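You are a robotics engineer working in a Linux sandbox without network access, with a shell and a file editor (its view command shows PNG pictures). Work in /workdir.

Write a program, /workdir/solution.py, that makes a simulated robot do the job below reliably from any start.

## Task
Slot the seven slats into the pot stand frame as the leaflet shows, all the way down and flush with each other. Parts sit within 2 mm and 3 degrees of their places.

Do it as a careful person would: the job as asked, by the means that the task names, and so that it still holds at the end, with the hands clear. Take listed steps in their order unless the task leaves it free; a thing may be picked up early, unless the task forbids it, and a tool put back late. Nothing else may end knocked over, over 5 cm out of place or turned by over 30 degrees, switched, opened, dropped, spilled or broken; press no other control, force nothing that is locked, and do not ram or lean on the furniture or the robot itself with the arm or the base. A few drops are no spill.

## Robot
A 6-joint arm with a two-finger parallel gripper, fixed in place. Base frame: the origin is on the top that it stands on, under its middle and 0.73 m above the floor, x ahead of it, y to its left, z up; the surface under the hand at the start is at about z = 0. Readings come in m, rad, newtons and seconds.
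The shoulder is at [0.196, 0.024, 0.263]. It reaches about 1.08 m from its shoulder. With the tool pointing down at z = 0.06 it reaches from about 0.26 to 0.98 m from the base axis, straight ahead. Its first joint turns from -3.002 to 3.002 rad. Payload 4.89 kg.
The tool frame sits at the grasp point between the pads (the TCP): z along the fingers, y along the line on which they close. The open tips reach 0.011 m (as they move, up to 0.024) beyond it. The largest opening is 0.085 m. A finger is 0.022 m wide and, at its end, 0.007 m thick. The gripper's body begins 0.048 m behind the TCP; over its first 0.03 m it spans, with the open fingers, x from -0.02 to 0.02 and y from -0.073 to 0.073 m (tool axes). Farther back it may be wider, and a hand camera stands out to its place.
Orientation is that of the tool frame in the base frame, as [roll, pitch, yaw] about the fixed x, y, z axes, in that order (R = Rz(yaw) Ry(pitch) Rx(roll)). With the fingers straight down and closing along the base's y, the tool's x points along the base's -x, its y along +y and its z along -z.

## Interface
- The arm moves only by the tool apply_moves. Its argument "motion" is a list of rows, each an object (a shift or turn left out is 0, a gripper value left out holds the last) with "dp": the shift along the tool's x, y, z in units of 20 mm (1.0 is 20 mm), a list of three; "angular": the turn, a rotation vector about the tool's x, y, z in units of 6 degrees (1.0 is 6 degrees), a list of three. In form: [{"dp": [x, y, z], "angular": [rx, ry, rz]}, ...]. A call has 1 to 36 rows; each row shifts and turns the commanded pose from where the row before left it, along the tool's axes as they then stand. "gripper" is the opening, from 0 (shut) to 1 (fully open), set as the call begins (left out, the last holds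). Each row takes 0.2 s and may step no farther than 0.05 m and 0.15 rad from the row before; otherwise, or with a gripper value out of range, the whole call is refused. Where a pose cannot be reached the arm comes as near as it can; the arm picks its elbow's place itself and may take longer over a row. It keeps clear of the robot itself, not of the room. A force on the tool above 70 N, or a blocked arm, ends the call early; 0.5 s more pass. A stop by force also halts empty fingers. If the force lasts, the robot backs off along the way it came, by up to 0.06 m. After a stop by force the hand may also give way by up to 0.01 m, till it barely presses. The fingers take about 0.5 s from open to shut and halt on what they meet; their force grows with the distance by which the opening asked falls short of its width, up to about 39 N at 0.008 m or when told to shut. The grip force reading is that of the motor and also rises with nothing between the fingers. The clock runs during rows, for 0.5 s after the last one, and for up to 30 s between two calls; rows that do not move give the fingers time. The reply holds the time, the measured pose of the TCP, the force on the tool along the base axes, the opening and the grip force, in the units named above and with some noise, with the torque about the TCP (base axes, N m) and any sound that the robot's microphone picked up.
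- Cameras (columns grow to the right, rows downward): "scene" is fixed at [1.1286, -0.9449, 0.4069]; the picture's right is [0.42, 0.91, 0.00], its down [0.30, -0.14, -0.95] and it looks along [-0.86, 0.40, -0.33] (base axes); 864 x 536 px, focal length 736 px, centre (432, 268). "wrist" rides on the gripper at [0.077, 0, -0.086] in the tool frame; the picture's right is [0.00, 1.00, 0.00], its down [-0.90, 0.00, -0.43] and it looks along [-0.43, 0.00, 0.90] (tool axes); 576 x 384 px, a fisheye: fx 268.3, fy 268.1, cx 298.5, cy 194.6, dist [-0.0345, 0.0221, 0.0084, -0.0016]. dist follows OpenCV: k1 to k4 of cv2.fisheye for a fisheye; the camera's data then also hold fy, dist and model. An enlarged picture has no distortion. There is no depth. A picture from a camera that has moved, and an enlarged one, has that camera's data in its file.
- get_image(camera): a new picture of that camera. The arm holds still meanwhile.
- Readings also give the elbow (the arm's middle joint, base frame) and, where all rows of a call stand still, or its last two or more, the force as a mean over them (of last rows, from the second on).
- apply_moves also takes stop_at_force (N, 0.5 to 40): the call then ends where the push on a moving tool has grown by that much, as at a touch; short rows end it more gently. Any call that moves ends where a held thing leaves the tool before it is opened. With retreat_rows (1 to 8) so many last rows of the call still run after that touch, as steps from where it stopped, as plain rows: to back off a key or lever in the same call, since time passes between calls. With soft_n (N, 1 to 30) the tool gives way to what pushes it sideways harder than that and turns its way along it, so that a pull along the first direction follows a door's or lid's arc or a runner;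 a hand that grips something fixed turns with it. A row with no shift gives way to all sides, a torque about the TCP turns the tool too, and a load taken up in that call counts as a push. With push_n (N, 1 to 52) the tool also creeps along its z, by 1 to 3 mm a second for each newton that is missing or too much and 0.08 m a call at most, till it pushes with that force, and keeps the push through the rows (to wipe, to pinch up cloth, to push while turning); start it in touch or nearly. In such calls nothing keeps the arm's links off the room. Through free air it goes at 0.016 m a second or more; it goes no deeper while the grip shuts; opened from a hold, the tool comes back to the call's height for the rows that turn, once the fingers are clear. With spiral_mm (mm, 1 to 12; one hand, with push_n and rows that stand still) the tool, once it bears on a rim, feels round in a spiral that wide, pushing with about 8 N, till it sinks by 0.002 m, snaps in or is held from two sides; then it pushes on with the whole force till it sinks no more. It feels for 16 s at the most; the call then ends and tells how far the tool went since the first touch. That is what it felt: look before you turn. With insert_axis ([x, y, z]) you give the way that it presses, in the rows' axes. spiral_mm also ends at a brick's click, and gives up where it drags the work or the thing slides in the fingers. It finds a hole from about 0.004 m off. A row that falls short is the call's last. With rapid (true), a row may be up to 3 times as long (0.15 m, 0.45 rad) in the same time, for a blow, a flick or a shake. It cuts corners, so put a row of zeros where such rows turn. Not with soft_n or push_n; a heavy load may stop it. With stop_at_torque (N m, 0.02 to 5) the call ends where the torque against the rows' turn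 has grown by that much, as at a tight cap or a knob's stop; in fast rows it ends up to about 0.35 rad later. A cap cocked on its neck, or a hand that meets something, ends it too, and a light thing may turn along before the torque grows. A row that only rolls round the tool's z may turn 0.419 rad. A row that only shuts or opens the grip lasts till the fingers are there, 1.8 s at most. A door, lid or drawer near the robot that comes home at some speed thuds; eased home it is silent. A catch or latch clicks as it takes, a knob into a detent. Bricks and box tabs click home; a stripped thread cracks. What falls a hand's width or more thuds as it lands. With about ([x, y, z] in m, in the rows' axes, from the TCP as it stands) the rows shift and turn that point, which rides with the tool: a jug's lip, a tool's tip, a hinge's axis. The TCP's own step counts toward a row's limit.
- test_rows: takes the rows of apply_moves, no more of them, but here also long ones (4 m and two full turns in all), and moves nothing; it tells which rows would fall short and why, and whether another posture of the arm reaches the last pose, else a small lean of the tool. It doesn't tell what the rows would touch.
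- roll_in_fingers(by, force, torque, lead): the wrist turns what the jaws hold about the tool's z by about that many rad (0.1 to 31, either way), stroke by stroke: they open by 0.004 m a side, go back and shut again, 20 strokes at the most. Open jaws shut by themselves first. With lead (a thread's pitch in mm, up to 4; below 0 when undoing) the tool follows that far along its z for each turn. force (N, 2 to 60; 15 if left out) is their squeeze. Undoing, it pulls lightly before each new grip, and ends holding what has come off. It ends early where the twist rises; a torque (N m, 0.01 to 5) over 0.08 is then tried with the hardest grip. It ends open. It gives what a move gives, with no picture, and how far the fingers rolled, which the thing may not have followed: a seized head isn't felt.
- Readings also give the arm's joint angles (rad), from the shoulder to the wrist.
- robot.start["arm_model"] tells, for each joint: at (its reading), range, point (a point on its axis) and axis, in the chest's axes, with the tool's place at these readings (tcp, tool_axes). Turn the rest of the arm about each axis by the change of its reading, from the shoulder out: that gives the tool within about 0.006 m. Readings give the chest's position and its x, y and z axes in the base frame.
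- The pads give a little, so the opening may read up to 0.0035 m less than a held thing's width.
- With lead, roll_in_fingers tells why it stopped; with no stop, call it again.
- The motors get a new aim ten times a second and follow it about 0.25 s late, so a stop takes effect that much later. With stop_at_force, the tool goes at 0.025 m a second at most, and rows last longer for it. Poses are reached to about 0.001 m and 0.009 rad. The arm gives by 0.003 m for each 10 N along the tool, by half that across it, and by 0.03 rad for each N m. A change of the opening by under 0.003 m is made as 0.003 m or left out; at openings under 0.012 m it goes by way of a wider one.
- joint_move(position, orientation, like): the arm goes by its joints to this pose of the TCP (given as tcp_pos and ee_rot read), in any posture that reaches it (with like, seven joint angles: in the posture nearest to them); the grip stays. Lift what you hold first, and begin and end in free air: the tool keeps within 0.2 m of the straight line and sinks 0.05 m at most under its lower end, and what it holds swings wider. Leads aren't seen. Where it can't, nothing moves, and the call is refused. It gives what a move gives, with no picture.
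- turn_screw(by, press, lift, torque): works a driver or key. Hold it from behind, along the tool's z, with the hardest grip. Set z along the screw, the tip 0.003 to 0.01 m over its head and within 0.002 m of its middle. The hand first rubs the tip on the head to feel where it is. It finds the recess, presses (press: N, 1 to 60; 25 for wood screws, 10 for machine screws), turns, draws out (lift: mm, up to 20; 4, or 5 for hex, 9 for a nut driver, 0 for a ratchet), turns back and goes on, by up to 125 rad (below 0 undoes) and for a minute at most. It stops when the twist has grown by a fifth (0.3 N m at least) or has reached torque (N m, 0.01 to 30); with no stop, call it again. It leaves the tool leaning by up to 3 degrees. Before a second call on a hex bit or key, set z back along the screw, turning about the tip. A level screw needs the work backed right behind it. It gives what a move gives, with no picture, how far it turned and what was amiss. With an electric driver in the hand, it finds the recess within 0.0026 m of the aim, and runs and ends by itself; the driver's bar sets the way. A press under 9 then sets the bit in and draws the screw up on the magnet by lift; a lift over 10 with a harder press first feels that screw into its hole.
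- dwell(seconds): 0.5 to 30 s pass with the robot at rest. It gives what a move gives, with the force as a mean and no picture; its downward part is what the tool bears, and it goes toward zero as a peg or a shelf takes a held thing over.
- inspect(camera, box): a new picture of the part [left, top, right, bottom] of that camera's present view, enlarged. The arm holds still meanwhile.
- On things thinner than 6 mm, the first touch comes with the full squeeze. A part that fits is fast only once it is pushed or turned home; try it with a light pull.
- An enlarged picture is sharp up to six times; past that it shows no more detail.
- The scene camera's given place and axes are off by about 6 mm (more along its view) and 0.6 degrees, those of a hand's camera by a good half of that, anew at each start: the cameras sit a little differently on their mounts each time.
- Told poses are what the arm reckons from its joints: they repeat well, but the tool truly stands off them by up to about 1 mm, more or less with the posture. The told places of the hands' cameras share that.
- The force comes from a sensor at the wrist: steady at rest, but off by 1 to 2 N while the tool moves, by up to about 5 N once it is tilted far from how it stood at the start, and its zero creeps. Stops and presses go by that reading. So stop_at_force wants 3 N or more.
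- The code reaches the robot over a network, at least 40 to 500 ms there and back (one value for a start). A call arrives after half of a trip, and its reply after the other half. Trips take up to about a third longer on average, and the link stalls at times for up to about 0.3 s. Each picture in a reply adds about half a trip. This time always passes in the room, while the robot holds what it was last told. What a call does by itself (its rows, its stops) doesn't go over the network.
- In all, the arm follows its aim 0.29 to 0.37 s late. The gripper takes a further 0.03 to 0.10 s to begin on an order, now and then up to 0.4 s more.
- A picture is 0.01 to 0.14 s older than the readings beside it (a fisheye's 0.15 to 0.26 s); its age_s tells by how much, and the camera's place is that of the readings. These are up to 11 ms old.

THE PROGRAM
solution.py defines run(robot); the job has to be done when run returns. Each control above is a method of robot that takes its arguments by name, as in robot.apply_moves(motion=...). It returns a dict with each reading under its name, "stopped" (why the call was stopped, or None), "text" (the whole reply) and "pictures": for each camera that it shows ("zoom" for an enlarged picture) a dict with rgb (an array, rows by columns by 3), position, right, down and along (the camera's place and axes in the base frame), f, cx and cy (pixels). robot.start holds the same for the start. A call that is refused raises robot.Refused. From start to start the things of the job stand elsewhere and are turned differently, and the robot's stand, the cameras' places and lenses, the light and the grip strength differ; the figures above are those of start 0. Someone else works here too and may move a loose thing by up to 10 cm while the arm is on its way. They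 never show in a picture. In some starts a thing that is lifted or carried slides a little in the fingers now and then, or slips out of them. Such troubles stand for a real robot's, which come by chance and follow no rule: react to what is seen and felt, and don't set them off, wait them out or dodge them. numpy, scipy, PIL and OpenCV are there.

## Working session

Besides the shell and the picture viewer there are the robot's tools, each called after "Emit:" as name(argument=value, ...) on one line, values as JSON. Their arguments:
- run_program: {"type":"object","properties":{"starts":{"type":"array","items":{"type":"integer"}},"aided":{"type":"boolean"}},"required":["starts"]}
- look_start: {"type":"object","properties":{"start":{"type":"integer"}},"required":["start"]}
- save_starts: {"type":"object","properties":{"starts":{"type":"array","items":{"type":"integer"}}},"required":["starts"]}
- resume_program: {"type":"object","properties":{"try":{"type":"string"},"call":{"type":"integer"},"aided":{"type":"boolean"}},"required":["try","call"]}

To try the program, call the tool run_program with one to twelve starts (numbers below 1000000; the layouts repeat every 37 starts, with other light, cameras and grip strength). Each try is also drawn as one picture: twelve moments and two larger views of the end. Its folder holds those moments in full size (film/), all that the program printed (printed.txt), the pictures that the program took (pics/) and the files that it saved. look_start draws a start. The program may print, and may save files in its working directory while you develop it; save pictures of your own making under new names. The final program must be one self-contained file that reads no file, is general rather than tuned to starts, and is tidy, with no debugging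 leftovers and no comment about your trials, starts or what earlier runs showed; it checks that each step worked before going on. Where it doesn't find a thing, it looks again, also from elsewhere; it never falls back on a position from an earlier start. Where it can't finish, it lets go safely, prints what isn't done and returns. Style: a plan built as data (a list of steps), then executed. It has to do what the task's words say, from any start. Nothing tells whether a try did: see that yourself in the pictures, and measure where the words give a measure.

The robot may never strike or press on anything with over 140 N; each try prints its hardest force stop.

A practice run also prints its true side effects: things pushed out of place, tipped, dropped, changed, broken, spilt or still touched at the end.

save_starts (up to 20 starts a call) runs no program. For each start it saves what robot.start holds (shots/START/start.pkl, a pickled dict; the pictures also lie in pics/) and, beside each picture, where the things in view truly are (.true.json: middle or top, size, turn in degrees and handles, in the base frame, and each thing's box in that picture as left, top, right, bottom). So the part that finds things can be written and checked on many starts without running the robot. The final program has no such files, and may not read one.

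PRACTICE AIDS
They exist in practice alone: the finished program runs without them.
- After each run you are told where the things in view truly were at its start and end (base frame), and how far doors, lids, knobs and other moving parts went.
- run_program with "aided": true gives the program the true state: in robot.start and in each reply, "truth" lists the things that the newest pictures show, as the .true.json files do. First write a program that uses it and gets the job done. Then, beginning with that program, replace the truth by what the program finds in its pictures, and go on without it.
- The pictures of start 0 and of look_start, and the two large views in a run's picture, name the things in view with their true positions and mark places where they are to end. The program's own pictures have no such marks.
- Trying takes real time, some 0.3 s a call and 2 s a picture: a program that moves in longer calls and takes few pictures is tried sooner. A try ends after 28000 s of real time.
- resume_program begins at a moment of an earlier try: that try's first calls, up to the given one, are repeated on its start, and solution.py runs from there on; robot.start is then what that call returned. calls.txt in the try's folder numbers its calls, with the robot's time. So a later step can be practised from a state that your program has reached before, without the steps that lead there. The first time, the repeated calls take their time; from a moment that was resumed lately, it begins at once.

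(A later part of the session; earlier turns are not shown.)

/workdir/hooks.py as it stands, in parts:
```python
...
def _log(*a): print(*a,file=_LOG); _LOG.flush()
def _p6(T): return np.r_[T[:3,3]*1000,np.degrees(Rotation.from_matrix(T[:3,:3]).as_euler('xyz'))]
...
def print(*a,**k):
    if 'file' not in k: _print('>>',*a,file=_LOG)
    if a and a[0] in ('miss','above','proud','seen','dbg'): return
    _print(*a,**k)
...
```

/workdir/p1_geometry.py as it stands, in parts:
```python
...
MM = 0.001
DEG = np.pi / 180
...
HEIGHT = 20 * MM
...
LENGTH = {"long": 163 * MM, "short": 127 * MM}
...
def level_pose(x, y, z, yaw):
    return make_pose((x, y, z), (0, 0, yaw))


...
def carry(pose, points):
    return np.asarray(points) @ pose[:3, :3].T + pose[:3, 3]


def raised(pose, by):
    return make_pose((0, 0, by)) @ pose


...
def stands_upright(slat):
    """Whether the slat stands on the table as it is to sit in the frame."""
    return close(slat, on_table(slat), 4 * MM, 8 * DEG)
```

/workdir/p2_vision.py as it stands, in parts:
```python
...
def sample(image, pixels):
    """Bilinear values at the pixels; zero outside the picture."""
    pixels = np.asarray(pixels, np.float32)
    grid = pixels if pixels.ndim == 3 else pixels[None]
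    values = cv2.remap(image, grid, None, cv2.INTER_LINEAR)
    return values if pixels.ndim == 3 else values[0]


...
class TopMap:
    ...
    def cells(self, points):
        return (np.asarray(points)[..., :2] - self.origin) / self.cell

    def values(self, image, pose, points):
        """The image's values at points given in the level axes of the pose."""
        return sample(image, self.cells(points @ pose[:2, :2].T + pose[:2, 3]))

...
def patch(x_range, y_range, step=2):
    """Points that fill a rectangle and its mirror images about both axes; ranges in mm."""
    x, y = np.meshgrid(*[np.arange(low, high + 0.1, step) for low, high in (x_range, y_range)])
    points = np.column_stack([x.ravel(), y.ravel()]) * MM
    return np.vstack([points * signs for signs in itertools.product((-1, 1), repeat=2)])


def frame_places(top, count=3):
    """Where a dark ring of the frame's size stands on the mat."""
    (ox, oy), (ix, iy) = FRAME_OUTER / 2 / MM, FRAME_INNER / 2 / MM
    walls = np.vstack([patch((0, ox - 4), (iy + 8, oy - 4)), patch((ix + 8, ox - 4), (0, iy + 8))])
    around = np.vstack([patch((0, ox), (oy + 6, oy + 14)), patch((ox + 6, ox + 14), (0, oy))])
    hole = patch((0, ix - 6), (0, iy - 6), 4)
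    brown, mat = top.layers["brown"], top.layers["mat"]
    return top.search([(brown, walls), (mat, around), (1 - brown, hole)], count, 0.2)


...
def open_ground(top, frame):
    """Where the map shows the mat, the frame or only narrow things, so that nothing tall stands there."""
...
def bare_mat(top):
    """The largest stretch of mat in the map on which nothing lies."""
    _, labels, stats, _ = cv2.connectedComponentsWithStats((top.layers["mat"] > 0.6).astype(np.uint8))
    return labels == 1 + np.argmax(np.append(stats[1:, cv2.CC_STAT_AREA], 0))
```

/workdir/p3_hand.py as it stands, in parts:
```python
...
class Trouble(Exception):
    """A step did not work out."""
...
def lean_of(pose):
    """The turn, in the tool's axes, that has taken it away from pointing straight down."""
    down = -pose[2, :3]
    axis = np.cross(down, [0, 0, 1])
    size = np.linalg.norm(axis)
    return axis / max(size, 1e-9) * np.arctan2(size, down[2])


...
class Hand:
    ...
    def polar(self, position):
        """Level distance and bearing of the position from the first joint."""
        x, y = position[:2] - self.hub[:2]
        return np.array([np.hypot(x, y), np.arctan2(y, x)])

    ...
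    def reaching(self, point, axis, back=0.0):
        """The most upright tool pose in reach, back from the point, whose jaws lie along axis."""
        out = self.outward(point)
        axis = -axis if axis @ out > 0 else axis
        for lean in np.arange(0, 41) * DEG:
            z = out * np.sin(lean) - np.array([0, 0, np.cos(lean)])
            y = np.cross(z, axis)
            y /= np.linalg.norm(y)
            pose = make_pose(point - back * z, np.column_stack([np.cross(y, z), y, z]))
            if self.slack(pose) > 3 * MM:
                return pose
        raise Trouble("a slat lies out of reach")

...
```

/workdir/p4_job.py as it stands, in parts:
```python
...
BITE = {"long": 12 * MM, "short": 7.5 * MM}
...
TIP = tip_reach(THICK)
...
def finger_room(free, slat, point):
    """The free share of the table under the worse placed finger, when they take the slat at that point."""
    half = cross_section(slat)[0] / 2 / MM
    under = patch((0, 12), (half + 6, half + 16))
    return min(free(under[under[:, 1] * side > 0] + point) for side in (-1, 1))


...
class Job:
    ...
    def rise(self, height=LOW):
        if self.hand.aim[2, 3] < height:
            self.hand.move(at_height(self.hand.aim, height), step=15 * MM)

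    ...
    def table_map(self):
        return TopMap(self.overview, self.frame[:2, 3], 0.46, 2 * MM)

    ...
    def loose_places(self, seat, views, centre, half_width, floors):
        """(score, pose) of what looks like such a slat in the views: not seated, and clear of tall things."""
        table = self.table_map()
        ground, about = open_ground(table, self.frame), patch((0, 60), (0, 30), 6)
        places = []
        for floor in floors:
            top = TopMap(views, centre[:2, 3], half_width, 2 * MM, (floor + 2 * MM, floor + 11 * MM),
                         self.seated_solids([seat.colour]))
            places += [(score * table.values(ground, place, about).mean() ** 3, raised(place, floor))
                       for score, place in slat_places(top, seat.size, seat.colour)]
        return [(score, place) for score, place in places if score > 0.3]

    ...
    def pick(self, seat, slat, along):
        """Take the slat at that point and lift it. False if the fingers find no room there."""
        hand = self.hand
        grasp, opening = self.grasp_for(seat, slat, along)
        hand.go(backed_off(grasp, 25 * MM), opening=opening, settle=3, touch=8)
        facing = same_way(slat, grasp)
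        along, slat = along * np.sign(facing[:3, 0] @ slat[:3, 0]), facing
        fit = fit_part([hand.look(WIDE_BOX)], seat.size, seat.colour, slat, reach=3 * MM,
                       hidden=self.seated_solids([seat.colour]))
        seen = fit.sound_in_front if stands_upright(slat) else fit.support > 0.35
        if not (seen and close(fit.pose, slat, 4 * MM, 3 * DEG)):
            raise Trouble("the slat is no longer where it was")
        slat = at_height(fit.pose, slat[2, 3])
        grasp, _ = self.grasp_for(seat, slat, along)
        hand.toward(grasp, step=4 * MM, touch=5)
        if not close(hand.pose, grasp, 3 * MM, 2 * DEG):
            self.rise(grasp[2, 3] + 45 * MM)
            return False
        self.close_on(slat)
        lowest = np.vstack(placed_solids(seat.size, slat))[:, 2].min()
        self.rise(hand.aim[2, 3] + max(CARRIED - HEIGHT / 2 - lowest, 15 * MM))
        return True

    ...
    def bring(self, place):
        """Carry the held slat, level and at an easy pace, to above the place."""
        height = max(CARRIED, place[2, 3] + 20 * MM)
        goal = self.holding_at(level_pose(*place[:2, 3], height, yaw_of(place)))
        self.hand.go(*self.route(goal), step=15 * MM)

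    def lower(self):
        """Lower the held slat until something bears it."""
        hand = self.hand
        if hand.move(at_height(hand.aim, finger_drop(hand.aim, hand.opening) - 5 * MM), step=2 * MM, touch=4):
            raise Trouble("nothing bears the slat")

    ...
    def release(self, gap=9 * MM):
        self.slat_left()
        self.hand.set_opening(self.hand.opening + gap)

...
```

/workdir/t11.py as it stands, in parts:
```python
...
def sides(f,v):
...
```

```bash
cd /workdir && python3 - <<'P'
def sub(f,a,b):
    s=open(f).read(); assert s.count(a)==1,(f,a,s.count(a)); open(f,'w').write(s.replace(a,b))
sub('p4_job.py','''        """(score, pose) of what looks like such a slat in the views: not seated, and clear of tall things."""
        table = self.table_map()
        ground, about = open_ground(table, self.frame), patch((0, 60), (0, 30), 6)
        places = []
''','''        """(score, pose) of what looks like such a slat in the views: not seated, and with open ground beside it."""
        table = self.table_map()
        ground = open_ground(table, self.frame)

        def openness(place):
            worse, better = sorted(table.values(ground, place, flank).mean() for flank in flanks(60, 16, 34))
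            return better ** 3 * (0.75 + 0.25 * worse)

        places = []
''')
sub('p4_job.py','''            places += [(score * table.values(ground, place, about).mean() ** 3, raised(place, floor))
''','''            places += [(score * openness(place), raised(place, floor))
''')
sub('p2_vision.py','''def frame_places(top''','''def flanks(half_length, near, far):
    """Points that fill a strip on either side of the x axis; measures in mm."""
    points = patch((0, half_length), (near, far))
    return points[points[:, 1] < 0], points[points[:, 1] > 0]


def frame_places(top''')
sub('p4_job.py','''    under = patch((0, 12), (half + 6, half + 16))
    return min(free(under[under[:, 1] * side > 0] + point) for side in (-1, 1))
''','''    return min(free(under + point) for under in flanks(12, half + 6, half + 16))
''')
sub('p4_job.py','''        seen = fit.sound_in_front if stands_upright(slat) else fit.support > 0.35
''','''        seen = fit.support > 0.35 and (fit.sides[1] > 0.3 or not stands_upright(slat))
''')
sub('p3_hand.py','np.arange(0, 41) * DEG','np.arange(0, 46) * DEG')
P
cat > edge.py <<'P'

# ---- practice only: set slats down at the table's edge
_ins=Job.insert; _done=set()
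_EDGE=EDGE_HERE   # seat number: (gap mm, angle deg, wanted radius)
def _insert(self,seat):
    k=len(self.filled); h=self.hand
    if k in _EDGE and k not in _done:
        _done.add(k); gap,ang,rw=_EDGE[k]
        top=self.table_map(); n=np.array([1,-1])/2**.5; t=np.array([1,1])/2**.5
        g=open_ground(top,self.frame); bare=bare_mat(top).astype(np.float32)
        s=np.arange(0,.45,.001); ts=np.arange(-.05,.3,.01)
        ends=[s[np.argmax(sample(g,top.cells(self.frame[:2,3]+a*t+s[:,None]*n))<.5)] for a in ts]
        border=np.median(ends); half=LENGTH[seat.size]/2
        ext=abs(np.sin(ang*DEG))*half+np.cos(ang*DEG)*.006
        C=[]
        for a in ts:
            p=level_pose(*(self.frame[:2,3]+a*t+(border-gap*MM-ext)*n),0.01,(45+ang)*DEG)
            pts=patch((0,half/MM+12),(0,22)); P=pts@p[:2,:2].T+p[:2,3]; pts=pts[(P-self.frame[:2,3])@n<border-.006]
            fr=top.values(bare,p,pts).mean(); r=h.polar(p[:3,3])[0]
            if r<1.06: C.append((fr*10-abs(r-rw),fr,r,p))
        _,fr,r,place=max(C,key=lambda c:c[0]); _log('INJECT',k,_EDGE[k],'border',border,'free',fr,'r',r,_p6(place))
        if fr>0.97:
            want=h.reaching(carry(place,[0,0,HEIGHT/2-BITE[seat.size]]),place[:3,0],TIP)
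            if np.linalg.norm(lean_of(want))>3*DEG or np.linalg.norm(lean_of(h.aim))>3*DEG:
                # set it down, take it again with the lean that the far place needs
                o=self.origin; self.bring(o); self.lower(); self.release(12*MM); self.rise()
                _log('REGRIP needed',lean_of(want)/DEG)
                raise Trouble('injection skipped')
            self.bring(place); self.lower(); self.release(); self.rise(); self.last_at=None
            raise Trouble('injected move to the edge')
    return _ins(self,seat)
Job.insert=_insert
P
python3 - <<'P'
import json,numpy as np
for s in range(37):
    T=json.load(open(f'/workdir/shots/{s}/pics/000_scene.true.json'))['things']+json.load(open(f'/workdir/shots/{s}/pics/000_wrist.true.json'))['things']
    b=[t for t in T if 'blue net' in t['name']]
    if b: p=np.array(b[0]['centre'][:2])-[.06,0]; print(s,round(p@[.707,-.707]+.655,3),end='; ')
P
```

```text
0 0.996; 2 0.946; 3 0.896; 4 0.946; 5 1.046; 6 0.996; 7 0.996; 8 0.503; 10 0.896; 11 0.896; 12 0.946; 13 1.046; 14 0.996; 15 0.946; 16 0.946; 17 0.896; 23 0.996; 24 0.996; 27 1.046; 28 0.896; 29 0.946; 30 0.946; 31 0.996; 32 1.046; 33 1.046; 34 0.896; 36 0.946; 
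```

```bash
cd /workdir && ls && cat build.sh && cat edge.py && wc -l p*.py && ls runs | tail -20
```

```text
__pycache__
bak
build.sh
clear_probe.py
col.py
col2.npy
col2.py
col3.py
dev.py
edge.py
exp_ins.py
exp_play.py
exp_start.py
hooks.py
inject.py
lib0.py
meas.py
mkinj.sh
old
p1_geometry.py
p2_old.txt
p2_vision.py
p3_hand.py
p4_job.py
pics
reach.py
runs
shots
show.py
solution.py
start0
stat.sh
t1.py
t10.py
t11.py
t12.py
t13.py
t14.py
t15.py
t16.py
t17.py
t18.py
t19.py
t2.py
t20.py
t21.py
t22.py
t23.py
t24.py
t25.py
t26.py
t27.py
t28.py
t29.py
t29b.py
t3.py
t30.py
t31.py
t32.py
t33.py
t34.py
t35.py
t4.py
t5.py
t6.py
t7.py
t8.py
t9.py
viz
#!/bin/bash
cd /workdir; cat p[0-9]_*.py > solution.py
[ "$1" = final ] || cat hooks.py >> solution.py
python3 -m py_compile solution.py && wc -l solution.py

# ---- practice only: set slats down at the table's edge
_ins=Job.insert; _done=set()
_EDGE=EDGE_HERE   # seat number: (gap mm, angle deg, wanted radius)
def _insert(self,seat):
    k=len(self.filled); h=self.hand
    if k in _EDGE and k not in _done:
        _done.add(k); gap,ang,rw=_EDGE[k]
        top=self.table_map(); n=np.array([1,-1])/2**.5; t=np.array([1,1])/2**.5
        g=open_ground(top,self.frame); bare=bare_mat(top).astype(np.float32)
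        s=np.arange(0,.45,.001); ts=np.arange(-.05,.3,.01)
        ends=[s[np.argmax(sample(g,top.cells(self.frame[:2,3]+a*t+s[:,None]*n))<.5)] for a in ts]
        border=np.median(ends); half=LENGTH[seat.size]/2
        ext=abs(np.sin(ang*DEG))*half+np.cos(ang*DEG)*.006
        C=[]
        for a in ts:
            p=level_pose(*(self.frame[:2,3]+a*t+(border-gap*MM-ext)*n),0.01,(45+ang)*DEG)
            pts=patch((0,half/MM+12),(0,22)); P=pts@p[:2,:2].T+p[:2,3]; pts=pts[(P-self.frame[:2,3])@n<border-.006]
            fr=top.values(bare,p,pts).mean(); r=h.polar(p[:3,3])[0]
            if r<1.06: C.append((fr*10-abs(r-rw),fr,r,p))
        _,fr,r,place=max(C,key=lambda c:c[0]); _log('INJECT',k,_EDGE[k],'border',border,'free',fr,'r',r,_p6(place))
        if fr>0.97:
            want=h.reaching(carry(place,[0,0,HEIGHT/2-BITE[seat.size]]),place[:3,0],TIP)
            if np.linalg.norm(lean_of(want))>3*DEG or np.linalg.norm(lean_of(h.aim))>3*DEG:
                # set it down, take it again with the lean that the far place needs
                o=self.origin; self.bring(o); self.lower(); self.release(12*MM); self.rise()
                _log('REGRIP needed',lean_of(want)/DEG)
                raise Trouble('injection skipped')
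            self.bring(place); self.lower(); self.release(); self.rise(); self.last_at=None
            raise Trouble('injected move to the edge')
    return _ins(self,seat)
Job.insert=_insert
  175 p1_geometry.py
  380 p2_vision.py
  224 p3_hand.py
  607 p4_job.py
 1386 total
023_start33
023_start34
023_start36
024_start14
024_start19
024_start3
024_start9
025_start14
025_start27
025_start3
025_start5
026_start14
026_start3
027_start10
027_start20
027_start47
028_start13
028_start16
028_start17
028_start3
```

```bash
cd /workdir && cat p1_geometry.py p2_vision.py
```

```text
"""Assemble the lattice pot stand: seven half-lapped slats go into a pocketed frame."""
import contextlib
import itertools
from collections import namedtuple

import cv2
import numpy as np
from scipy.spatial.transform import Rotation

MM = 0.001
DEG = np.pi / 180

# ------------------------------------------------------------------ the parts
# A part's own axes lie at its middle: x along its length, z up as it sits in the stand.

PITCH = 36 * MM
NOTCH = 13 * MM
HEIGHT = 20 * MM
THICK = 12 * MM
POCKET_FLOOR = 8 * MM
FRAME_OUTER = np.array([188, 152]) * MM
FRAME_INNER = np.array([148, 112]) * MM
POCKET_REACH = 8 * MM
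LENGTH = {"long": 163 * MM, "short": 127 * MM}
NOTCHES = {"long": PITCH * np.array([-1.5, -0.5, 0.5, 1.5]), "short": PITCH * np.array([-1, 0, 1])}
NOTCH_SIDE = {"long": 1, "short": -1}
SIGNS = np.array(list(itertools.product((-1, 1), repeat=3)))


def block(low, high, chamfer=0.0, bevel=0.0):
    """Corners of a box, chamfered in its x-z profile and bevelled along its y faces."""
    low, high = np.array(low, float), np.array(high, float)
    cuts = {(chamfer, bevel, 0), (0, bevel, chamfer), (chamfer, 0, bevel), (bevel, 0, chamfer)}
    return np.vstack([(low + high) / 2 + SIGNS * ((high - low) / 2 - cut) for cut in sorted(cuts)])


def spans_between(notches, half_length):
    """The stretches of a bar that its notches leave standing."""
    marks = [-half_length, *np.add.outer(notches, [-NOTCH / 2, NOTCH / 2]).ravel(), half_length]
    return list(zip(marks[::2], marks[1::2]))


def slat_solids(size):
    """A slat as convex pieces: its teeth and the back that joins them."""
    half, y, z = LENGTH[size] / 2, THICK / 2, HEIGHT / 2
    teeth = [block((a, -y, -z), (b, y, z), 1.2 * MM, 0.45 * MM)
             for a, b in spans_between(NOTCHES[size], half)]
    low, high = sorted((0, -NOTCH_SIDE[size] * z))
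    return teeth + [block((5 * MM - half, -y, low), (half - 5 * MM, y, high), 0, 0.45 * MM)]


def frame_solids():
    """The frame as its four walls."""
    (ox, oy), (ix, iy), z = FRAME_OUTER / 2, FRAME_INNER / 2, HEIGHT / 2
    walls = [((ix, -oy, -z), (ox, oy, z)), ((-ox, -oy, -z), (-ix, oy, z)),
             ((-ox, iy, -z), (ox, oy, z)), ((-ox, -oy, -z), (ox, -iy, z))]
    return [block(low, high, 0.6 * MM, 0.6 * MM) for low, high in walls]


SOLIDS = {"long": slat_solids("long"), "short": slat_solids("short"), "frame": frame_solids()}


# ------------------------------------------------------------------ poses (4 x 4)

def make_pose(position=(0, 0, 0), rotation=(0, 0, 0)):
    """A pose from a position and a rotation, given as a matrix or a rotation vector."""
    rotation = np.asarray(rotation, float)
    pose = np.eye(4)
    pose[:3, :3] = rotation if rotation.ndim == 2 else Rotation.from_rotvec(rotation).as_matrix()
    pose[:3, 3] = position
    return pose


def level_pose(x, y, z, yaw):
    return make_pose((x, y, z), (0, 0, yaw))


HALF_TURN = level_pose(0, 0, 0, np.pi)
FLIP = make_pose(rotation=(np.pi, 0, 0))


def inverse(pose):
    return np.linalg.inv(pose)


def carry(pose, points):
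    return np.asarray(points) @ pose[:3, :3].T + pose[:3, 3]


def raised(pose, by):
    return make_pose((0, 0, by)) @ pose


def at_height(pose, z):
    return raised(pose, z - pose[2, 3])


def moved_to(pose, position):
    return make_pose(position, pose[:3, :3])


def yaw_of(pose):
    return np.arctan2(pose[1, 0], pose[0, 0])


def wrap(angle, period=2 * np.pi):
    return (angle + period / 2) % period - period / 2


def turn_of(pose):
    return Rotation.from_matrix(pose[:3, :3]).as_rotvec()


def nudged(pose, change):
    """The pose shifted and turned along its own axes."""
    return pose @ make_pose(change[:3], change[3:6])


def close(a, b, shift, turn):
    """Whether two poses differ by less than that shift and turn."""
    change = inverse(a) @ b
    return np.linalg.norm(change[:3, 3]) < shift and np.linalg.norm(turn_of(change)) < turn


def distance(a, b):
    """Level distance between two poses."""
    return float(np.linalg.norm(a[:2, 3] - b[:2, 3]))


def placed_solids(shape, pose):
    return [carry(pose, solid) for solid in SOLIDS[shape]]


def same_way(part, other):
    """The part's pose, turned end for end if need be, to point as the other pose does."""
    return part if part[:3, 0] @ other[:3, 0] > 0 else part @ HALF_TURN


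def four_ways(slat):
    """The slat's pose rolled onto each of its four faces."""
    return [slat @ make_pose(rotation=(quarters * np.pi / 2, 0, 0)) for quarters in range(4)]


def as_it_lies(slat):
    """The slat's pose with z through whichever face is uppermost."""
    return max(four_ways(slat), key=lambda pose: pose[2, 2])


def on_its_side(slat):
    return abs(slat[2, 1]) > abs(slat[2, 2])


def cross_section(slat):
    """The slat's width and height as it lies."""
    return (HEIGHT, THICK) if on_its_side(slat) else (THICK, HEIGHT)


def on_table(slat):
    """The level pose on the table that is under the given one and points the same way."""
    return level_pose(*slat[:2, 3], cross_section(slat)[1] / 2, yaw_of(slat))


def at_rest(slat):
    """The slat's measured pose, laid flat on the table unless something can be propping it up."""
    lying, flat = as_it_lies(slat), on_table(slat)
    if abs(slat[2, 0]) < 3 * DEG and close(lying, flat, 5 * MM, 20 * DEG):
        return flat @ inverse(lying) @ slat
    return slat


def stands_upright(slat):
    """Whether the slat stands on the table as it is to sit in the frame."""
    return close(slat, on_table(slat), 4 * MM, 8 * DEG)


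# ------------------------------------------------------------------ seeing

def ramp(value, start, end):
    return np.clip((value - start) / (end - start), 0, 1)


def colour_layers(rgb):
    """How much each pixel looks like the mat, the frame, a red or a pale slat.

    Hues are taken relative to the mat's, which cancels the camera's colour cast. Sheen
    draws all three woods toward white, so the bounds between them fan out from there.
    """
    r, g, b = cv2.split(cv2.GaussianBlur(rgb, (0, 0), 0.8) + 4)
    warm, blue = np.log(r / g), np.log(b / g)
    greenish = (warm < 0) & (blue < 0.03) & (warm + blue < -0.1) & (g > 50)
    mat_warm, mat_blue, mat_level = -0.13, -0.13, 140.0
    if greenish.mean() > 0.02:
        mat_warm, mat_blue = np.median(warm[greenish]), np.median(blue[greenish])
        mat_level = np.median(g[greenish])
    warm, blue, level = warm - mat_warm, blue - mat_blue, g / mat_level
    shade = 0.06 * ramp(level, 1.1, 0.5)
    mat = ramp(warm - shade, 0.10, 0.045) * ramp(warm + blue, 0.19, 0.10) * ramp(warm, -0.35, -0.25)
    pale = (ramp(warm - shade, 0.045, 0.10) * ramp(blue + 1.2 * warm, 0.25, 0.17)
            * ramp(blue, -0.9, -0.7) * ramp(blue, 0.10, 0.04) * ramp(level, 0.15, 0.25))
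    red = (ramp(warm - np.minimum(0.43 - 1.55 * blue, 0.68), -0.06, 0.06) * ramp(warm, 0.17, 0.24)
           * ramp(r / mat_level, 0.2, 0.4) * (1 - pale))
    brown = (1 - mat) * (1 - pale * ramp(level, 0.45, 0.6)) * ramp(warm, 0.9, 0.7) * ramp(level, 1.1, 0.8)
    return {name: layer.astype(np.float32) for name, layer in
            dict(mat=mat, brown=brown, red=red, pale=pale).items()}


def camera_pose(picture):
    axes = np.column_stack([picture["right"], picture["down"], picture["along"]])
    return make_pose(picture["position"], Rotation.from_matrix(axes).as_matrix())


class View:
    """One picture with its camera. Blockers are convex bodies that hide a part of it."""

    def __init__(self, picture, pose, blockers=()):
        self.pose = pose
        self.focal = np.array([picture["f"], picture.get("fy", picture["f"])])
        self.centre = np.array([picture["cx"], picture["cy"]]) - 0.5
        self.fisheye = picture.get("dist")
        self.rgb = np.asarray(picture["rgb"], np.float32)
        self.layers = colour_layers(self.rgb)
        self.clear = 1 - self.cover(blockers)
        if self.fisheye is not None:
            rows, columns = np.indices(self.clear.shape)
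            self.clear *= np.hypot(columns - self.centre[0], rows - self.centre[1]) < self.focal[0]

    def project(self, points, pose=None):
        """Pixels of base-frame points; those behind the camera land outside the picture."""
        local = carry(inverse(self.pose if pose is None else pose), points)
        flat = local[..., :2] / np.maximum(local[..., 2:], 1e-4)
        if self.fisheye is not None:
            radius = np.maximum(np.linalg.norm(flat, axis=-1, keepdims=True), 1e-9)
            angle = np.arctan(radius)
            flat = flat / radius * angle * np.polyval([*self.fisheye[::-1], 1], angle ** 2)
        return np.clip(flat * self.focal + self.centre, -5000, 5000)

    def contains(self, pixels, margin=0):
        size = np.array(self.rgb.shape[1::-1]) - 1
        return np.all((pixels >= margin) & (pixels <= size - margin), axis=-1)

    def layer_at(self, name, points):
        return sample(self.layers[name], self.project(points))

    def cover(self, bodies):
        """Mask of the pixels that the convex bodies (base-frame corners) cover."""
        mask = np.zeros(self.rgb.shape[:2], np.float32)
        for body in bodies:
            hull = cv2.convexHull(np.round(self.project(body) * 16).astype(np.int32))
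            cv2.fillConvexPoly(mask, hull, 1, shift=4)
        return mask


def sample(image, pixels):
    """Bilinear values at the pixels; zero outside the picture."""
    pixels = np.asarray(pixels, np.float32)
    grid = pixels if pixels.ndim == 3 else pixels[None]
    values = cv2.remap(image, grid, None, cv2.INTER_LINEAR)
    return values if pixels.ndim == 3 else values[0]


Edges = namedtuple("Edges", "view points normals pixels")


def above_mirroring_faces(points, eye):
    """A wall seen nearly edge-on mirrors the mat, so the frame seems to end at its upper edge."""
    on_wall = np.abs(points[:, :2]) > FRAME_OUTER / 2 - 0.1 * MM
    edge_on = np.abs(eye[:2] - points[:, :2]) < np.tan(4 * DEG) * eye[2]
    mirrored = np.any(on_wall & edge_on, axis=1) & (points[:, 2] < 0)
    return np.where(mirrored[:, None], points * [1, 1, -1], points)


def outline(view, shape, pose, hidden, spacing=4.0):
    """Points of the part's silhouette, in its own axes, with their outward picture normals."""
    points, normals = [np.zeros((0, 3))], [np.zeros((0, 2))]
    for solid in SOLIDS[shape]:
        pixels = view.project(carry(pose, solid))
        hull = cv2.convexHull(pixels.astype(np.float32), returnPoints=False).ravel()
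        for a, b in zip(hull, np.roll(hull, -1)):
            step = pixels[b] - pixels[a]
            length = np.linalg.norm(step)
            count = min(int((length - 2) / spacing), 120)
            if count > 0:
                share = (np.arange(count)[:, None] + 1) / (count + 1)
                points.append(solid[a] + share * (solid[b] - solid[a]))
                normals.append(np.tile([step[1] / length, -step[0] / length], (count, 1)))
    points, normals = np.vstack(points), np.vstack(normals)
    if not len(points):
        return points, normals
    pixels = view.project(carry(pose, points))
    beyond = view.clear * (1 - view.cover(placed_solids(shape, pose) + list(hidden)))
    keep = (view.contains(pixels, 5) & (sample(beyond, pixels + 3 * normals) > 0.7)
            & (sample(view.clear, pixels - 2 * normals) > 0.7))
    if shape == "frame":
        keep &= np.any(np.abs(points[:, :2]) > FRAME_OUTER / 2 - MM, axis=1)
        points = above_mirroring_faces(points, (inverse(pose) @ view.pose)[:3, 3])
    return points[keep], normals[keep]


def find_edges(view, shape, colour, pose, reach, hidden=()):
    """Search across the silhouette, up to reach (m) each way, for where the part ends."""
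    points, normals = outline(view, shape, pose, hidden)
    if not len(points):
        return Edges(view, points, normals, normals)
    depth = np.linalg.norm(pose[:3, 3] - view.pose[:3, 3])
    span = int(max(3, reach * view.focal[0] / depth)) + 4
    offsets = np.arange(-span, span + 0.1, 0.5)
    starts = view.project(carry(pose, points))
    lines = starts[:, None] + offsets[None, :, None] * normals[:, None]
    side = normals[:, None, ::-1] * [1, -1]

    def profile(image):
        return sum(sample(image, lines + k * side) for k in (-1, 0, 1)) / 3

    own = 1 - profile(view.layers["mat"])
    if shape != "frame":
        own = (own + profile(view.layers[colour])) / 2
    drop = np.zeros_like(own)
    drop[:, 6:-6] = (own[:, :-12] + own[:, 3:-9] - own[:, 9:-3] - own[:, 12:]) / 2
    rough = np.argmax(drop * (1 - 0.3 * np.abs(offsets) / span), axis=1)
    rows = np.arange(len(points))
    colours = profile(view.rgb)
    hue = colours - 0.75 * colours.mean(axis=2, keepdims=True)
    slope = np.zeros_like(own)
    slope[:, 1:-1] = np.sum((hue[:, 2:] - hue[:, :-2]) ** 2, axis=2)
    slope *= np.abs(np.arange(len(offsets)) - rough[:, None]) <= 5
    weight = np.maximum(slope - 0.3 * slope.max(axis=1, keepdims=True), 0) + 1e-9
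    found = (weight * offsets).sum(axis=1) / weight.sum(axis=1)
    pixels = starts + found[:, None] * normals
    keep = (drop[rows, rough] > 0.25) & view.contains(pixels, 5)
    return Edges(view, points[keep], normals[keep], pixels[keep])


def edge_errors(edges, pose, camera=None):
    """Pixels by which the model's silhouette lies outside the edges found."""
    pixels = edges.view.project(carry(pose, edges.points), camera)
    return np.sum((pixels - edges.pixels) * edges.normals, axis=1)


def robust_solve(errors, freedom, start, scale):
    """Least squares that discounts errors beyond scale, with priors of width freedom about zero."""
    freedom = np.asarray(freedom, float)
    values = np.array(start, float)
    free = np.flatnonzero(freedom > 0)
    for _ in range(3):
        error = errors(values)
        slopes = np.column_stack([(errors(values + 1e-5 * np.eye(len(values))[k]) - error) / 1e-5
                                  for k in free])
        step = np.zeros(len(free))
        for _ in range(6):
            weight = 1 / (1 + ((error + slopes @ step) / scale) ** 2) / (2 * scale) ** 2
            normal = slopes.T @ (slopes * weight[:, None]) + np.diag(freedom[free] ** -2)
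            step = -np.linalg.solve(normal, slopes.T @ (weight * error)
                                    + values[free] / freedom[free] ** 2)
        values[free] += step
    return values


class Fit(namedtuple("Fit", "pose support sides edges")):
    """A part's pose, with the share of its visible silhouette that agrees with the pictures:
    in all (support) and at its back end, its front end and its two flanks (sides)."""

    @property
    def sound(self):
        return self.sound_in_front and self.sides[0] > 0.3

    @property
    def sound_in_front(self):
        return self.support > 0.55 and min(self.sides[1:]) > 0.3


# How freely a fit may shift a part along, across and up, and turn it about these directions.
ON_TABLE = (20 * MM, 20 * MM, MM, 0, 0, 10 * DEG)
ANYHOW = (20 * MM, 20 * MM, 20 * MM, 3 * DEG, 10 * DEG, 10 * DEG)
IN_HAND = (6 * MM, 0.6 * MM, 1.5 * MM, 0.3 * DEG, 3 * DEG, 0.4 * DEG)
SWELL = 0.3


def side_counts(shape, points):
    """How many of a part's points lie on each of its four sides."""
    end = np.vstack(SOLIDS[shape])[:, 0].max() - 1.3 * MM
    x, y = points[:, :2].T
    return np.bincount(np.where(np.abs(x) > end, x > 0, 2 + (y > 0)), minlength=4)


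def points_on_show(view, shape, pose, hidden):
    """The silhouette's points that ought to be found; the frame's are not where a slat lies against it."""
    points, normals = outline(view, shape, pose, hidden)
    if shape != "frame" or not len(points):
        return points
    pixels = view.project(carry(pose, points))
    slats = view.layers["red"] + view.layers["pale"]
    return points[sample(slats, pixels + 4 * normals) - sample(slats, pixels - 4 * normals) < 0.5]


def fit_part(views, shape, colour, guess, freedom=ON_TABLE, reach=6 * MM, hidden=()):
    """Move the part's model from the guess until its silhouette lies on the pictures' edges.

    Blur may swell the silhouette by a fraction of a pixel, which is solved for as well.
    """
    if on_its_side(guess):
        freedom = np.take(freedom, [0, 2, 1, 3, 5, 4])
    change = np.zeros(7)
    for share, scale in ((1, 3.0), (0.7, 1.5), (0.35, 0.8), (0, 0.5), (0, 0.4)):
        edges = [find_edges(view, shape, colour, nudged(guess, change), reach * share, hidden)
                 for view in views]
        if sum(len(e.points) for e in edges) < 12:
            return Fit(guess, 0.0, np.zeros(4), edges)
        change = robust_solve(
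            lambda c: np.concatenate([edge_errors(e, nudged(guess, c)) for e in edges]) + c[6],
            [*freedom, SWELL], change, scale)
    pose = nudged(guess, change)
    points = np.vstack([e.points for e in edges])
    errors = np.abs(np.concatenate([edge_errors(e, pose) for e in edges]) + change[6])
    visible = sum(side_counts(shape, points_on_show(view, shape, pose, hidden)) for view in views)
    shares = np.where(visible > 2, side_counts(shape, points[errors < 2.6]) / np.maximum(visible, 1), 1)
    return Fit(pose, np.sum(errors < 1.3) / max(visible.sum(), 1), shares, edges)


def fit_loose_slat(views, size, colour, place, freedom, hidden):
    """The best fit of a slat at the place, on whichever face it may lie.

    The first view is the one that shows the notches, so it has a vote of its own.
    """
    guesses = [raised(way, (cross_section(way)[1] - HEIGHT) / 2) for way in four_ways(place)]
    fits = [fit_part(views, size, colour, guess, freedom, 9 * MM, hidden) for guess in guesses]
    return max(fits, key=lambda fit: fit.support + fit_part(
        views[:1], size, colour, fit.pose, reach=2 * MM, hidden=hidden).support)


def fit_mount(views, frame):
    """The hand camera's error on its mount, and the frame's pose, from several views of it."""
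    told = [view.pose for view in views]
    values = np.zeros(13)
    freedom = [5 * MM] * 3 + [0.6 * DEG] * 3 + [*ON_TABLE, SWELL]
    for reach, scale in ((10 * MM, 4.0), (5 * MM, 1.5), (2 * MM, 0.6), (0, 0.4)):
        edges = [find_edges(view, "frame", "brown", nudged(frame, values[6:]), reach)
                 for view in views]
        values = robust_solve(
            lambda v: np.concatenate([edge_errors(e, nudged(frame, v[6:]), nudged(camera, v))
                                      for e, camera in zip(edges, told)]) + v[12], freedom, values, scale)
        for view, camera in zip(views, told):
            view.pose = nudged(camera, values)
    return nudged(np.eye(4), values), nudged(frame, values[6:])


class TopMap:
    """The table around a point as seen from above, carved from one or more views.

    Beside the colours it has a layer for where the views show the known bodies.
    """

    def __init__(self, views, centre, half_width, cell, heights=(2 * MM, 11 * MM), known=()):
        ticks = np.arange(-half_width, half_width, cell)
        x, y = np.meshgrid(centre[0] + ticks, centre[1] + ticks)
        self.origin, self.cell = np.array([x[0, 0], y[0, 0]]), cell
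        self.layers = {name: np.zeros(x.shape, np.float32) for name in [*views[0].layers, "known"]}
        self.seen = np.zeros(x.shape, np.float32)
        for view in views:
            pixels = [view.project(np.dstack([x, y, np.full_like(x, z)])) for z in heights]
            seen = np.min([sample(view.clear, p) for p in pixels], axis=0)
            self.seen += seen
            for name, layer in dict(view.layers, known=cv2.dilate(view.cover(known), None)).items():
                merge = np.max if name in ("mat", "known") else np.min
                self.layers[name] += seen * merge([sample(layer, p) for p in pixels], axis=0)
        for layer in self.layers.values():
            layer /= np.maximum(self.seen, 1)

    def cells(self, points):
        return (np.asarray(points)[..., :2] - self.origin) / self.cell

    def values(self, image, pose, points):
        """The image's values at points given in the level axes of the pose."""
        return sample(image, self.cells(points @ pose[:2, :2].T + pose[:2, 3]))

    def distances(self, mask):
        """How far each cell of the mask lies from its border."""
        return cv2.distanceTransform(np.pad(mask, 1).astype(np.uint8), cv2.DIST_L2, 5)[1:-1, 1:-1] * self.cell

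    def search(self, template, count, apart):
        """The best (score, pose) matches of a template, a list of (image, points).

        The score is the product of each image's mean at its points.
        """
        radius = int(max(np.linalg.norm(points, axis=1).max() for _, points in template) / self.cell) + 2
        best = np.zeros(self.seen.shape, np.float32)
        best_yaw = np.zeros_like(best)
        for yaw in np.arange(0, np.pi, 4 * DEG):
            score = np.ones_like(best)
            for image, points in template:
                kernel = np.zeros((2 * radius + 1,) * 2, np.float32)
                turned = points @ level_pose(0, 0, 0, yaw)[:2, :2].T
                columns, rows = np.round(turned / self.cell).astype(int).T + radius
                np.add.at(kernel, (rows, columns), 1 / len(points))
                score *= cv2.filter2D(image, -1, kernel, borderType=cv2.BORDER_CONSTANT)
            best_yaw[score > best] = yaw
            best = np.maximum(best, score)
        places = []
        for _ in range(count):
            row, column = np.unravel_index(np.argmax(best), best.shape)
            x, y = self.origin + self.cell * np.array([column, row])
            places.append((float(best[row, column]), level_pose(x, y, HEIGHT / 2, best_yaw[row, column])))
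            cv2.circle(best, (int(column), int(row)), int(apart / self.cell), 0, -1)
        return places


def patch(x_range, y_range, step=2):
    """Points that fill a rectangle and its mirror images about both axes; ranges in mm."""
    x, y = np.meshgrid(*[np.arange(low, high + 0.1, step) for low, high in (x_range, y_range)])
    points = np.column_stack([x.ravel(), y.ravel()]) * MM
    return np.vstack([points * signs for signs in itertools.product((-1, 1), repeat=2)])


def flanks(half_length, near, far):
    """Points that fill a strip on either side of the x axis; measures in mm."""
    points = patch((0, half_length), (near, far))
    return points[points[:, 1] < 0], points[points[:, 1] > 0]


def frame_places(top, count=3):
    """Where a dark ring of the frame's size stands on the mat."""
    (ox, oy), (ix, iy) = FRAME_OUTER / 2 / MM, FRAME_INNER / 2 / MM
    walls = np.vstack([patch((0, ox - 4), (iy + 8, oy - 4)), patch((ix + 8, ox - 4), (0, iy + 8))])
    around = np.vstack([patch((0, ox), (oy + 6, oy + 14)), patch((ox + 6, ox + 14), (0, oy))])
    hole = patch((0, ix - 6), (0, iy - 6), 4)
    brown, mat = top.layers["brown"], top.layers["mat"]
    return top.search([(brown, walls), (mat, around), (1 - brown, hole)], count, 0.2)


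def slat_places(top, size, colour):
    """Where a bar of the slat's colour and length lies, other than a known one, with other colours around it."""
    half = LENGTH[size] / 2 / MM
    own = top.layers[colour] * (1 - 0.45 * top.layers["known"])
    other = np.maximum(1 - own, top.layers["known"]) * np.where(top.seen > 0.5, 1, 0.6).astype(np.float32)
    template = [(own, patch((0, half - 4), (0, 2))),
                (np.maximum(top.layers["mat"], 0.7 * other), patch((0, half), (17, 19)))]
    for image, points in ((own, patch((half - 18, half - 4), (0, 2))), (other, patch((half + 5, half + 17), (0, 2)))):
        template += [(image, points[points[:, 0] * side > 0]) for side in (-1, 1)]
    return top.search(template, 6, 18 * MM)


def open_ground(top, frame):
    """Where the map shows the mat, the frame or only narrow things, so that nothing tall stands there."""
    ground = (top.layers["mat"] > 0.6).astype(np.uint8)
    footprint = top.cells(np.vstack(placed_solids("frame", frame)))
    cv2.fillConvexPoly(ground, cv2.convexHull(np.round(footprint).astype(np.int32)), 1)
    kernel = cv2.getStructuringElement(cv2.MORPH_ELLIPSE, (int(44 * MM / top.cell) | 1,) * 2)
    return cv2.morphologyEx(ground, cv2.MORPH_CLOSE, kernel).astype(np.float32)


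def bare_mat(top):
    """The largest stretch of mat in the map on which nothing lies."""
    _, labels, stats, _ = cv2.connectedComponentsWithStats((top.layers["mat"] > 0.6).astype(np.uint8))
    return labels == 1 + np.argmax(np.append(stats[1:, cv2.CC_STAT_AREA], 0))
```

```bash
cd /workdir && cat p3_hand.py
```

```text
# ------------------------------------------------------------------ the arm and hand

class Trouble(Exception):
    """A step did not work out."""


MOST_ROWS = 36
FULL_OPENING = 85 * MM
CAMERA_IN_TOOL = (77 * MM, 0, -86 * MM)
WIDE_BOX = [125, 10, 471, 366]


def tip_reach(opening):
    """How far the finger tips stand beyond the TCP."""
    return float(np.interp(opening, np.array([17, 29, 42, 85]) * MM, np.array([24.3, 23.6, 22.2, 11]) * MM))


def finger_drop(pose, opening):
    """How far the fingers' lowest corner lies under the TCP."""
    return np.abs(pose[2, :3]) @ [11 * MM, opening / 2 + 7 * MM, tip_reach(opening)]


def gripper_bodies(opening):
    """The gripper's fingers, links and palm as convex bodies in the tool's axes."""
    tip, inner = tip_reach(opening), opening / 2
    finger = block((-12 * MM, inner, tip - 40 * MM), (12 * MM, inner + 15 * MM, tip + MM))
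    links = np.vstack([block((-20 * MM, inner + MM, tip - 44 * MM), (20 * MM, inner + 24 * MM, tip - 32 * MM)),
                       block((-20 * MM, 9 * MM, -62 * MM), (20 * MM, 72 * MM, -44 * MM))])
    palm = block((-30 * MM, -45 * MM, -80 * MM), (22 * MM, 45 * MM, -57 * MM))
    return [finger, links, finger * [1, -1, 1], links * [1, -1, 1], palm]


def tool_pose(position, yaw, lean=(0, 0, 0)):
    """The tool pointing down with its x along yaw, then leaned about its own level axes."""
    return level_pose(*position, yaw) @ FLIP @ make_pose(rotation=lean)


def lean_of(pose):
    """The turn, in the tool's axes, that has taken it away from pointing straight down."""
    down = -pose[2, :3]
    axis = np.cross(down, [0, 0, 1])
    size = np.linalg.norm(axis)
    return axis / max(size, 1e-9) * np.arctan2(size, down[2])


def heading_of(pose):
    """The tool's yaw with its lean taken out."""
    return yaw_of(pose @ make_pose(rotation=-lean_of(pose)))


def backed_off(pose, by):
    return pose @ make_pose((0, 0, -by))


def rows_through(poses):
    """The rows of a call that lead from the first pose through the others."""
    changes = [inverse(a) @ b for a, b in zip(poses, poses[1:])]
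    return [{"dp": (change[:3, 3] / (20 * MM)).tolist(), "angular": (turn_of(change) / (6 * DEG)).tolist()}
            for change in changes]


class Hand:
    """Moves the tool along straight lines, works the fingers and takes pictures."""

    def __init__(self, robot):
        self.robot = robot
        self.reading = robot.start
        self.aim = self.pose
        self.squeezing = False
        seen = inverse(self.pose) @ camera_pose(robot.start["pictures"]["wrist"])
        self.mount = moved_to(seen, CAMERA_IN_TOOL)
        model = robot.start["arm_model"]
        points, axes = np.array(model["point"]), np.array(model["axis"])
        across = np.eye(3) - np.outer(axes[1], axes[1])
        self.hub = points[0] + robot.start["chest position"]
        self.arm_length = sum(np.linalg.norm(across @ (points[b] - points[a])) for a, b in ((1, 3), (3, 4)))
        self.side_offset = abs((points[5] - points[0]) @ axes[1])
        self.wrist_offset = np.linalg.norm(across @ (points[6] - points[4]) - (
            (points[6] - points[4]) @ axes[6]) * axes[6])
        self.hand_length = (np.array(model["tcp"]) - points[5]) @ axes[6]

    @property
    def pose(self):
        turn = Rotation.from_euler("xyz", self.reading["ee_rot"]).as_matrix()
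        return make_pose(self.reading["tcp_pos"], turn)

    @property
    def opening(self):
        return self.reading["width"]

    @property
    def holding(self):
        return self.squeezing and self.opening > THICK / 2

    def polar(self, position):
        """Level distance and bearing of the position from the first joint."""
        x, y = position[:2] - self.hub[:2]
        return np.array([np.hypot(x, y), np.arctan2(y, x)])

    def point_at(self, radius, bearing, height):
        return np.append(self.hub[:2] + radius * np.array([np.cos(bearing), np.sin(bearing)]), height)

    def outward(self, position):
        """Level direction from the first joint to the position."""
        bearing = self.polar(position)[1]
        return np.array([np.cos(bearing), np.sin(bearing), 0])

    def facing(self, position, twist=0.0, lean=(0, 0, 0)):
        """The tool at the position, twisted from the middle of the wrist's range."""
        return tool_pose(position, self.polar(np.asarray(position))[1] + np.pi + twist, lean)

    def twist(self, pose):
        """The tool's yaw from the middle of the wrist's range, where the camera faces the base."""
        return wrap(heading_of(pose) - self.polar(pose[:3, 3])[1] - np.pi)

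    def slack(self, pose):
        """How far the arm is from being fully stretched at this tool pose."""
        wrist = pose[:3, 3] - self.hand_length * pose[:3, 2] - self.hub
        out = np.sqrt(max(wrist[0] ** 2 + wrist[1] ** 2 - self.side_offset ** 2, 0))
        lean = np.arctan2(pose[:3, 2] @ self.outward(pose[:3, 3]), -pose[2, 2])
        return self.arm_length - np.hypot(out - self.wrist_offset * np.cos(lean),
                                          wrist[2] - self.wrist_offset * np.sin(lean))

    def reaching(self, point, axis, back=0.0):
        """The most upright tool pose in reach, back from the point, whose jaws lie along axis."""
        out = self.outward(point)
        axis = -axis if axis @ out > 0 else axis
        for lean in np.arange(0, 46) * DEG:
            z = out * np.sin(lean) - np.array([0, 0, np.cos(lean)])
            y = np.cross(z, axis)
            y /= np.linalg.norm(y)
            pose = make_pose(point - back * z, np.column_stack([np.cross(y, z), y, z]))
            if self.slack(pose) > 3 * MM:
                return pose
        raise Trouble("a slat lies out of reach")

    def path(self, start, goal, step):
        """Poses along a straight line, turning the way round that the wrist allows."""
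        leans, twists = [lean_of(p) for p in (start, goal)], [self.twist(p) for p in (start, goal)]
        swing = abs(wrap(self.polar(goal[:3, 3])[1] - self.polar(start[:3, 3])[1]))
        turn = abs(twists[1] - twists[0]) + np.linalg.norm(leans[1] - leans[0]) + 1.5 * swing
        count = int(np.ceil(max(np.linalg.norm(goal[:3, 3] - start[:3, 3]) / step, turn / 0.13, 1)))
        ends = ((start[:3, 3], goal[:3, 3]), twists, leans)
        return [self.facing(*[a + share * (b - a) for a, b in ends]) for share in np.arange(1, count + 1) / count]

    def path_through(self, goals, step):
        poses = [self.aim]
        for goal in goals:
            poses += self.path(poses[-1], goal, step)
        return poses

    def can_move(self, *goals):
        start, *way = self.path_through(goals, 0.1)
        stride = len(way) // MOST_ROWS + 1
        reply = self.robot.test_rows(motion=rows_through([start, *way[::-stride][::-1]]))
        return "every row is in reach" in reply["text"]

    def move(self, *goals, step=30 * MM, opening=None, settle=0, touch=None):
        """Go through the goals; with touch, only until that force is felt. True if it got there."""
        poses = self.path_through(goals, step)
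        poses += [poses[-1]] * settle
        options = {"stop_at_force": touch} if touch else {}
        if opening is not None:
            options["gripper"] = opening / FULL_OPENING
        for first in range(0, len(poses) - 1, MOST_ROWS):
            leg = poses[first:first + MOST_ROWS + 1]
            self.send(rows_through(leg), **options)
            if self.reading["stopped"] or not close(leg[-1], self.pose, 8 * MM, 2.5 * DEG):
                nearest = min(leg, key=lambda pose: np.linalg.norm(pose[:3, 3] - self.pose[:3, 3]))
                on_course = close(nearest, self.pose, step + 8 * MM, DEG)
                self.aim = moved_to(nearest, self.pose[:3, 3]) if on_course else self.pose
                return False
            self.aim = leg[-1]
        return True

    def send(self, rows, **options):
        """One call to the arm, after which what the fingers held must still be there."""
        held = self.holding and "gripper" not in options
        self.reading = self.robot.apply_moves(motion=rows, **options)
        if "gripper" in options:
            self.squeezing = options["gripper"] == 0
        if held and not self.holding:
            self.aim = self.pose
            raise Trouble("the slat slipped out of the fingers")

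    def go(self, *goals, **options):
        """A move through free air, which has to arrive."""
        if not self.move(*goals, **options):
            raise Trouble("the arm was held up on its way")

    def toward(self, goal, **options):
        """Move by what the measured pose lacks of the goal."""
        return self.move(self.aim @ inverse(self.pose) @ goal, **options)

    def slide(self, shifts, force):
        """Make the level shifts (base frame) while pushing straight down with that force."""
        axes = self.aim[:3, :3]
        rows = [{"dp": (shift @ axes / (20 * MM)).tolist()} for shift in shifts]
        self.send(rows, push_n=force, insert_axis=(-axes[2]).tolist())
        self.aim = moved_to(self.aim, self.pose[:3, 3])

    def work_down(self, force, radius):
        """Push down while circling a little, as one eases a part in."""
        ring = np.array([(0, 0), (1, 0), (0, 1), (-1, 0), (0, -1), (1, 0), (0, 0)]) * radius
        steps = np.diff(ring, axis=0) @ level_pose(0, 0, 0, yaw_of(self.aim))[:3, :2].T
        self.slide([shift for step in steps for shift in (step, 0 * step)], force)

    def set_opening(self, opening):
        self.move(opening=opening, settle=1)

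    def look(self, box=None):
        """A view from the hand camera: all of it, or the box enlarged."""
        if box is None:
            picture = self.robot.get_image(camera="wrist")["pictures"]["wrist"]
        else:
            picture = self.robot.inspect(camera="wrist", box=box)["pictures"]["zoom"]
        bodies = [carry(self.pose, body) for body in gripper_bodies(self.opening)]
        return View(picture, self.pose @ self.mount, bodies)

    def look_from_room(self):
        picture = self.robot.get_image(camera="scene")["pictures"]["scene"]
        return View(picture, camera_pose(picture))
```

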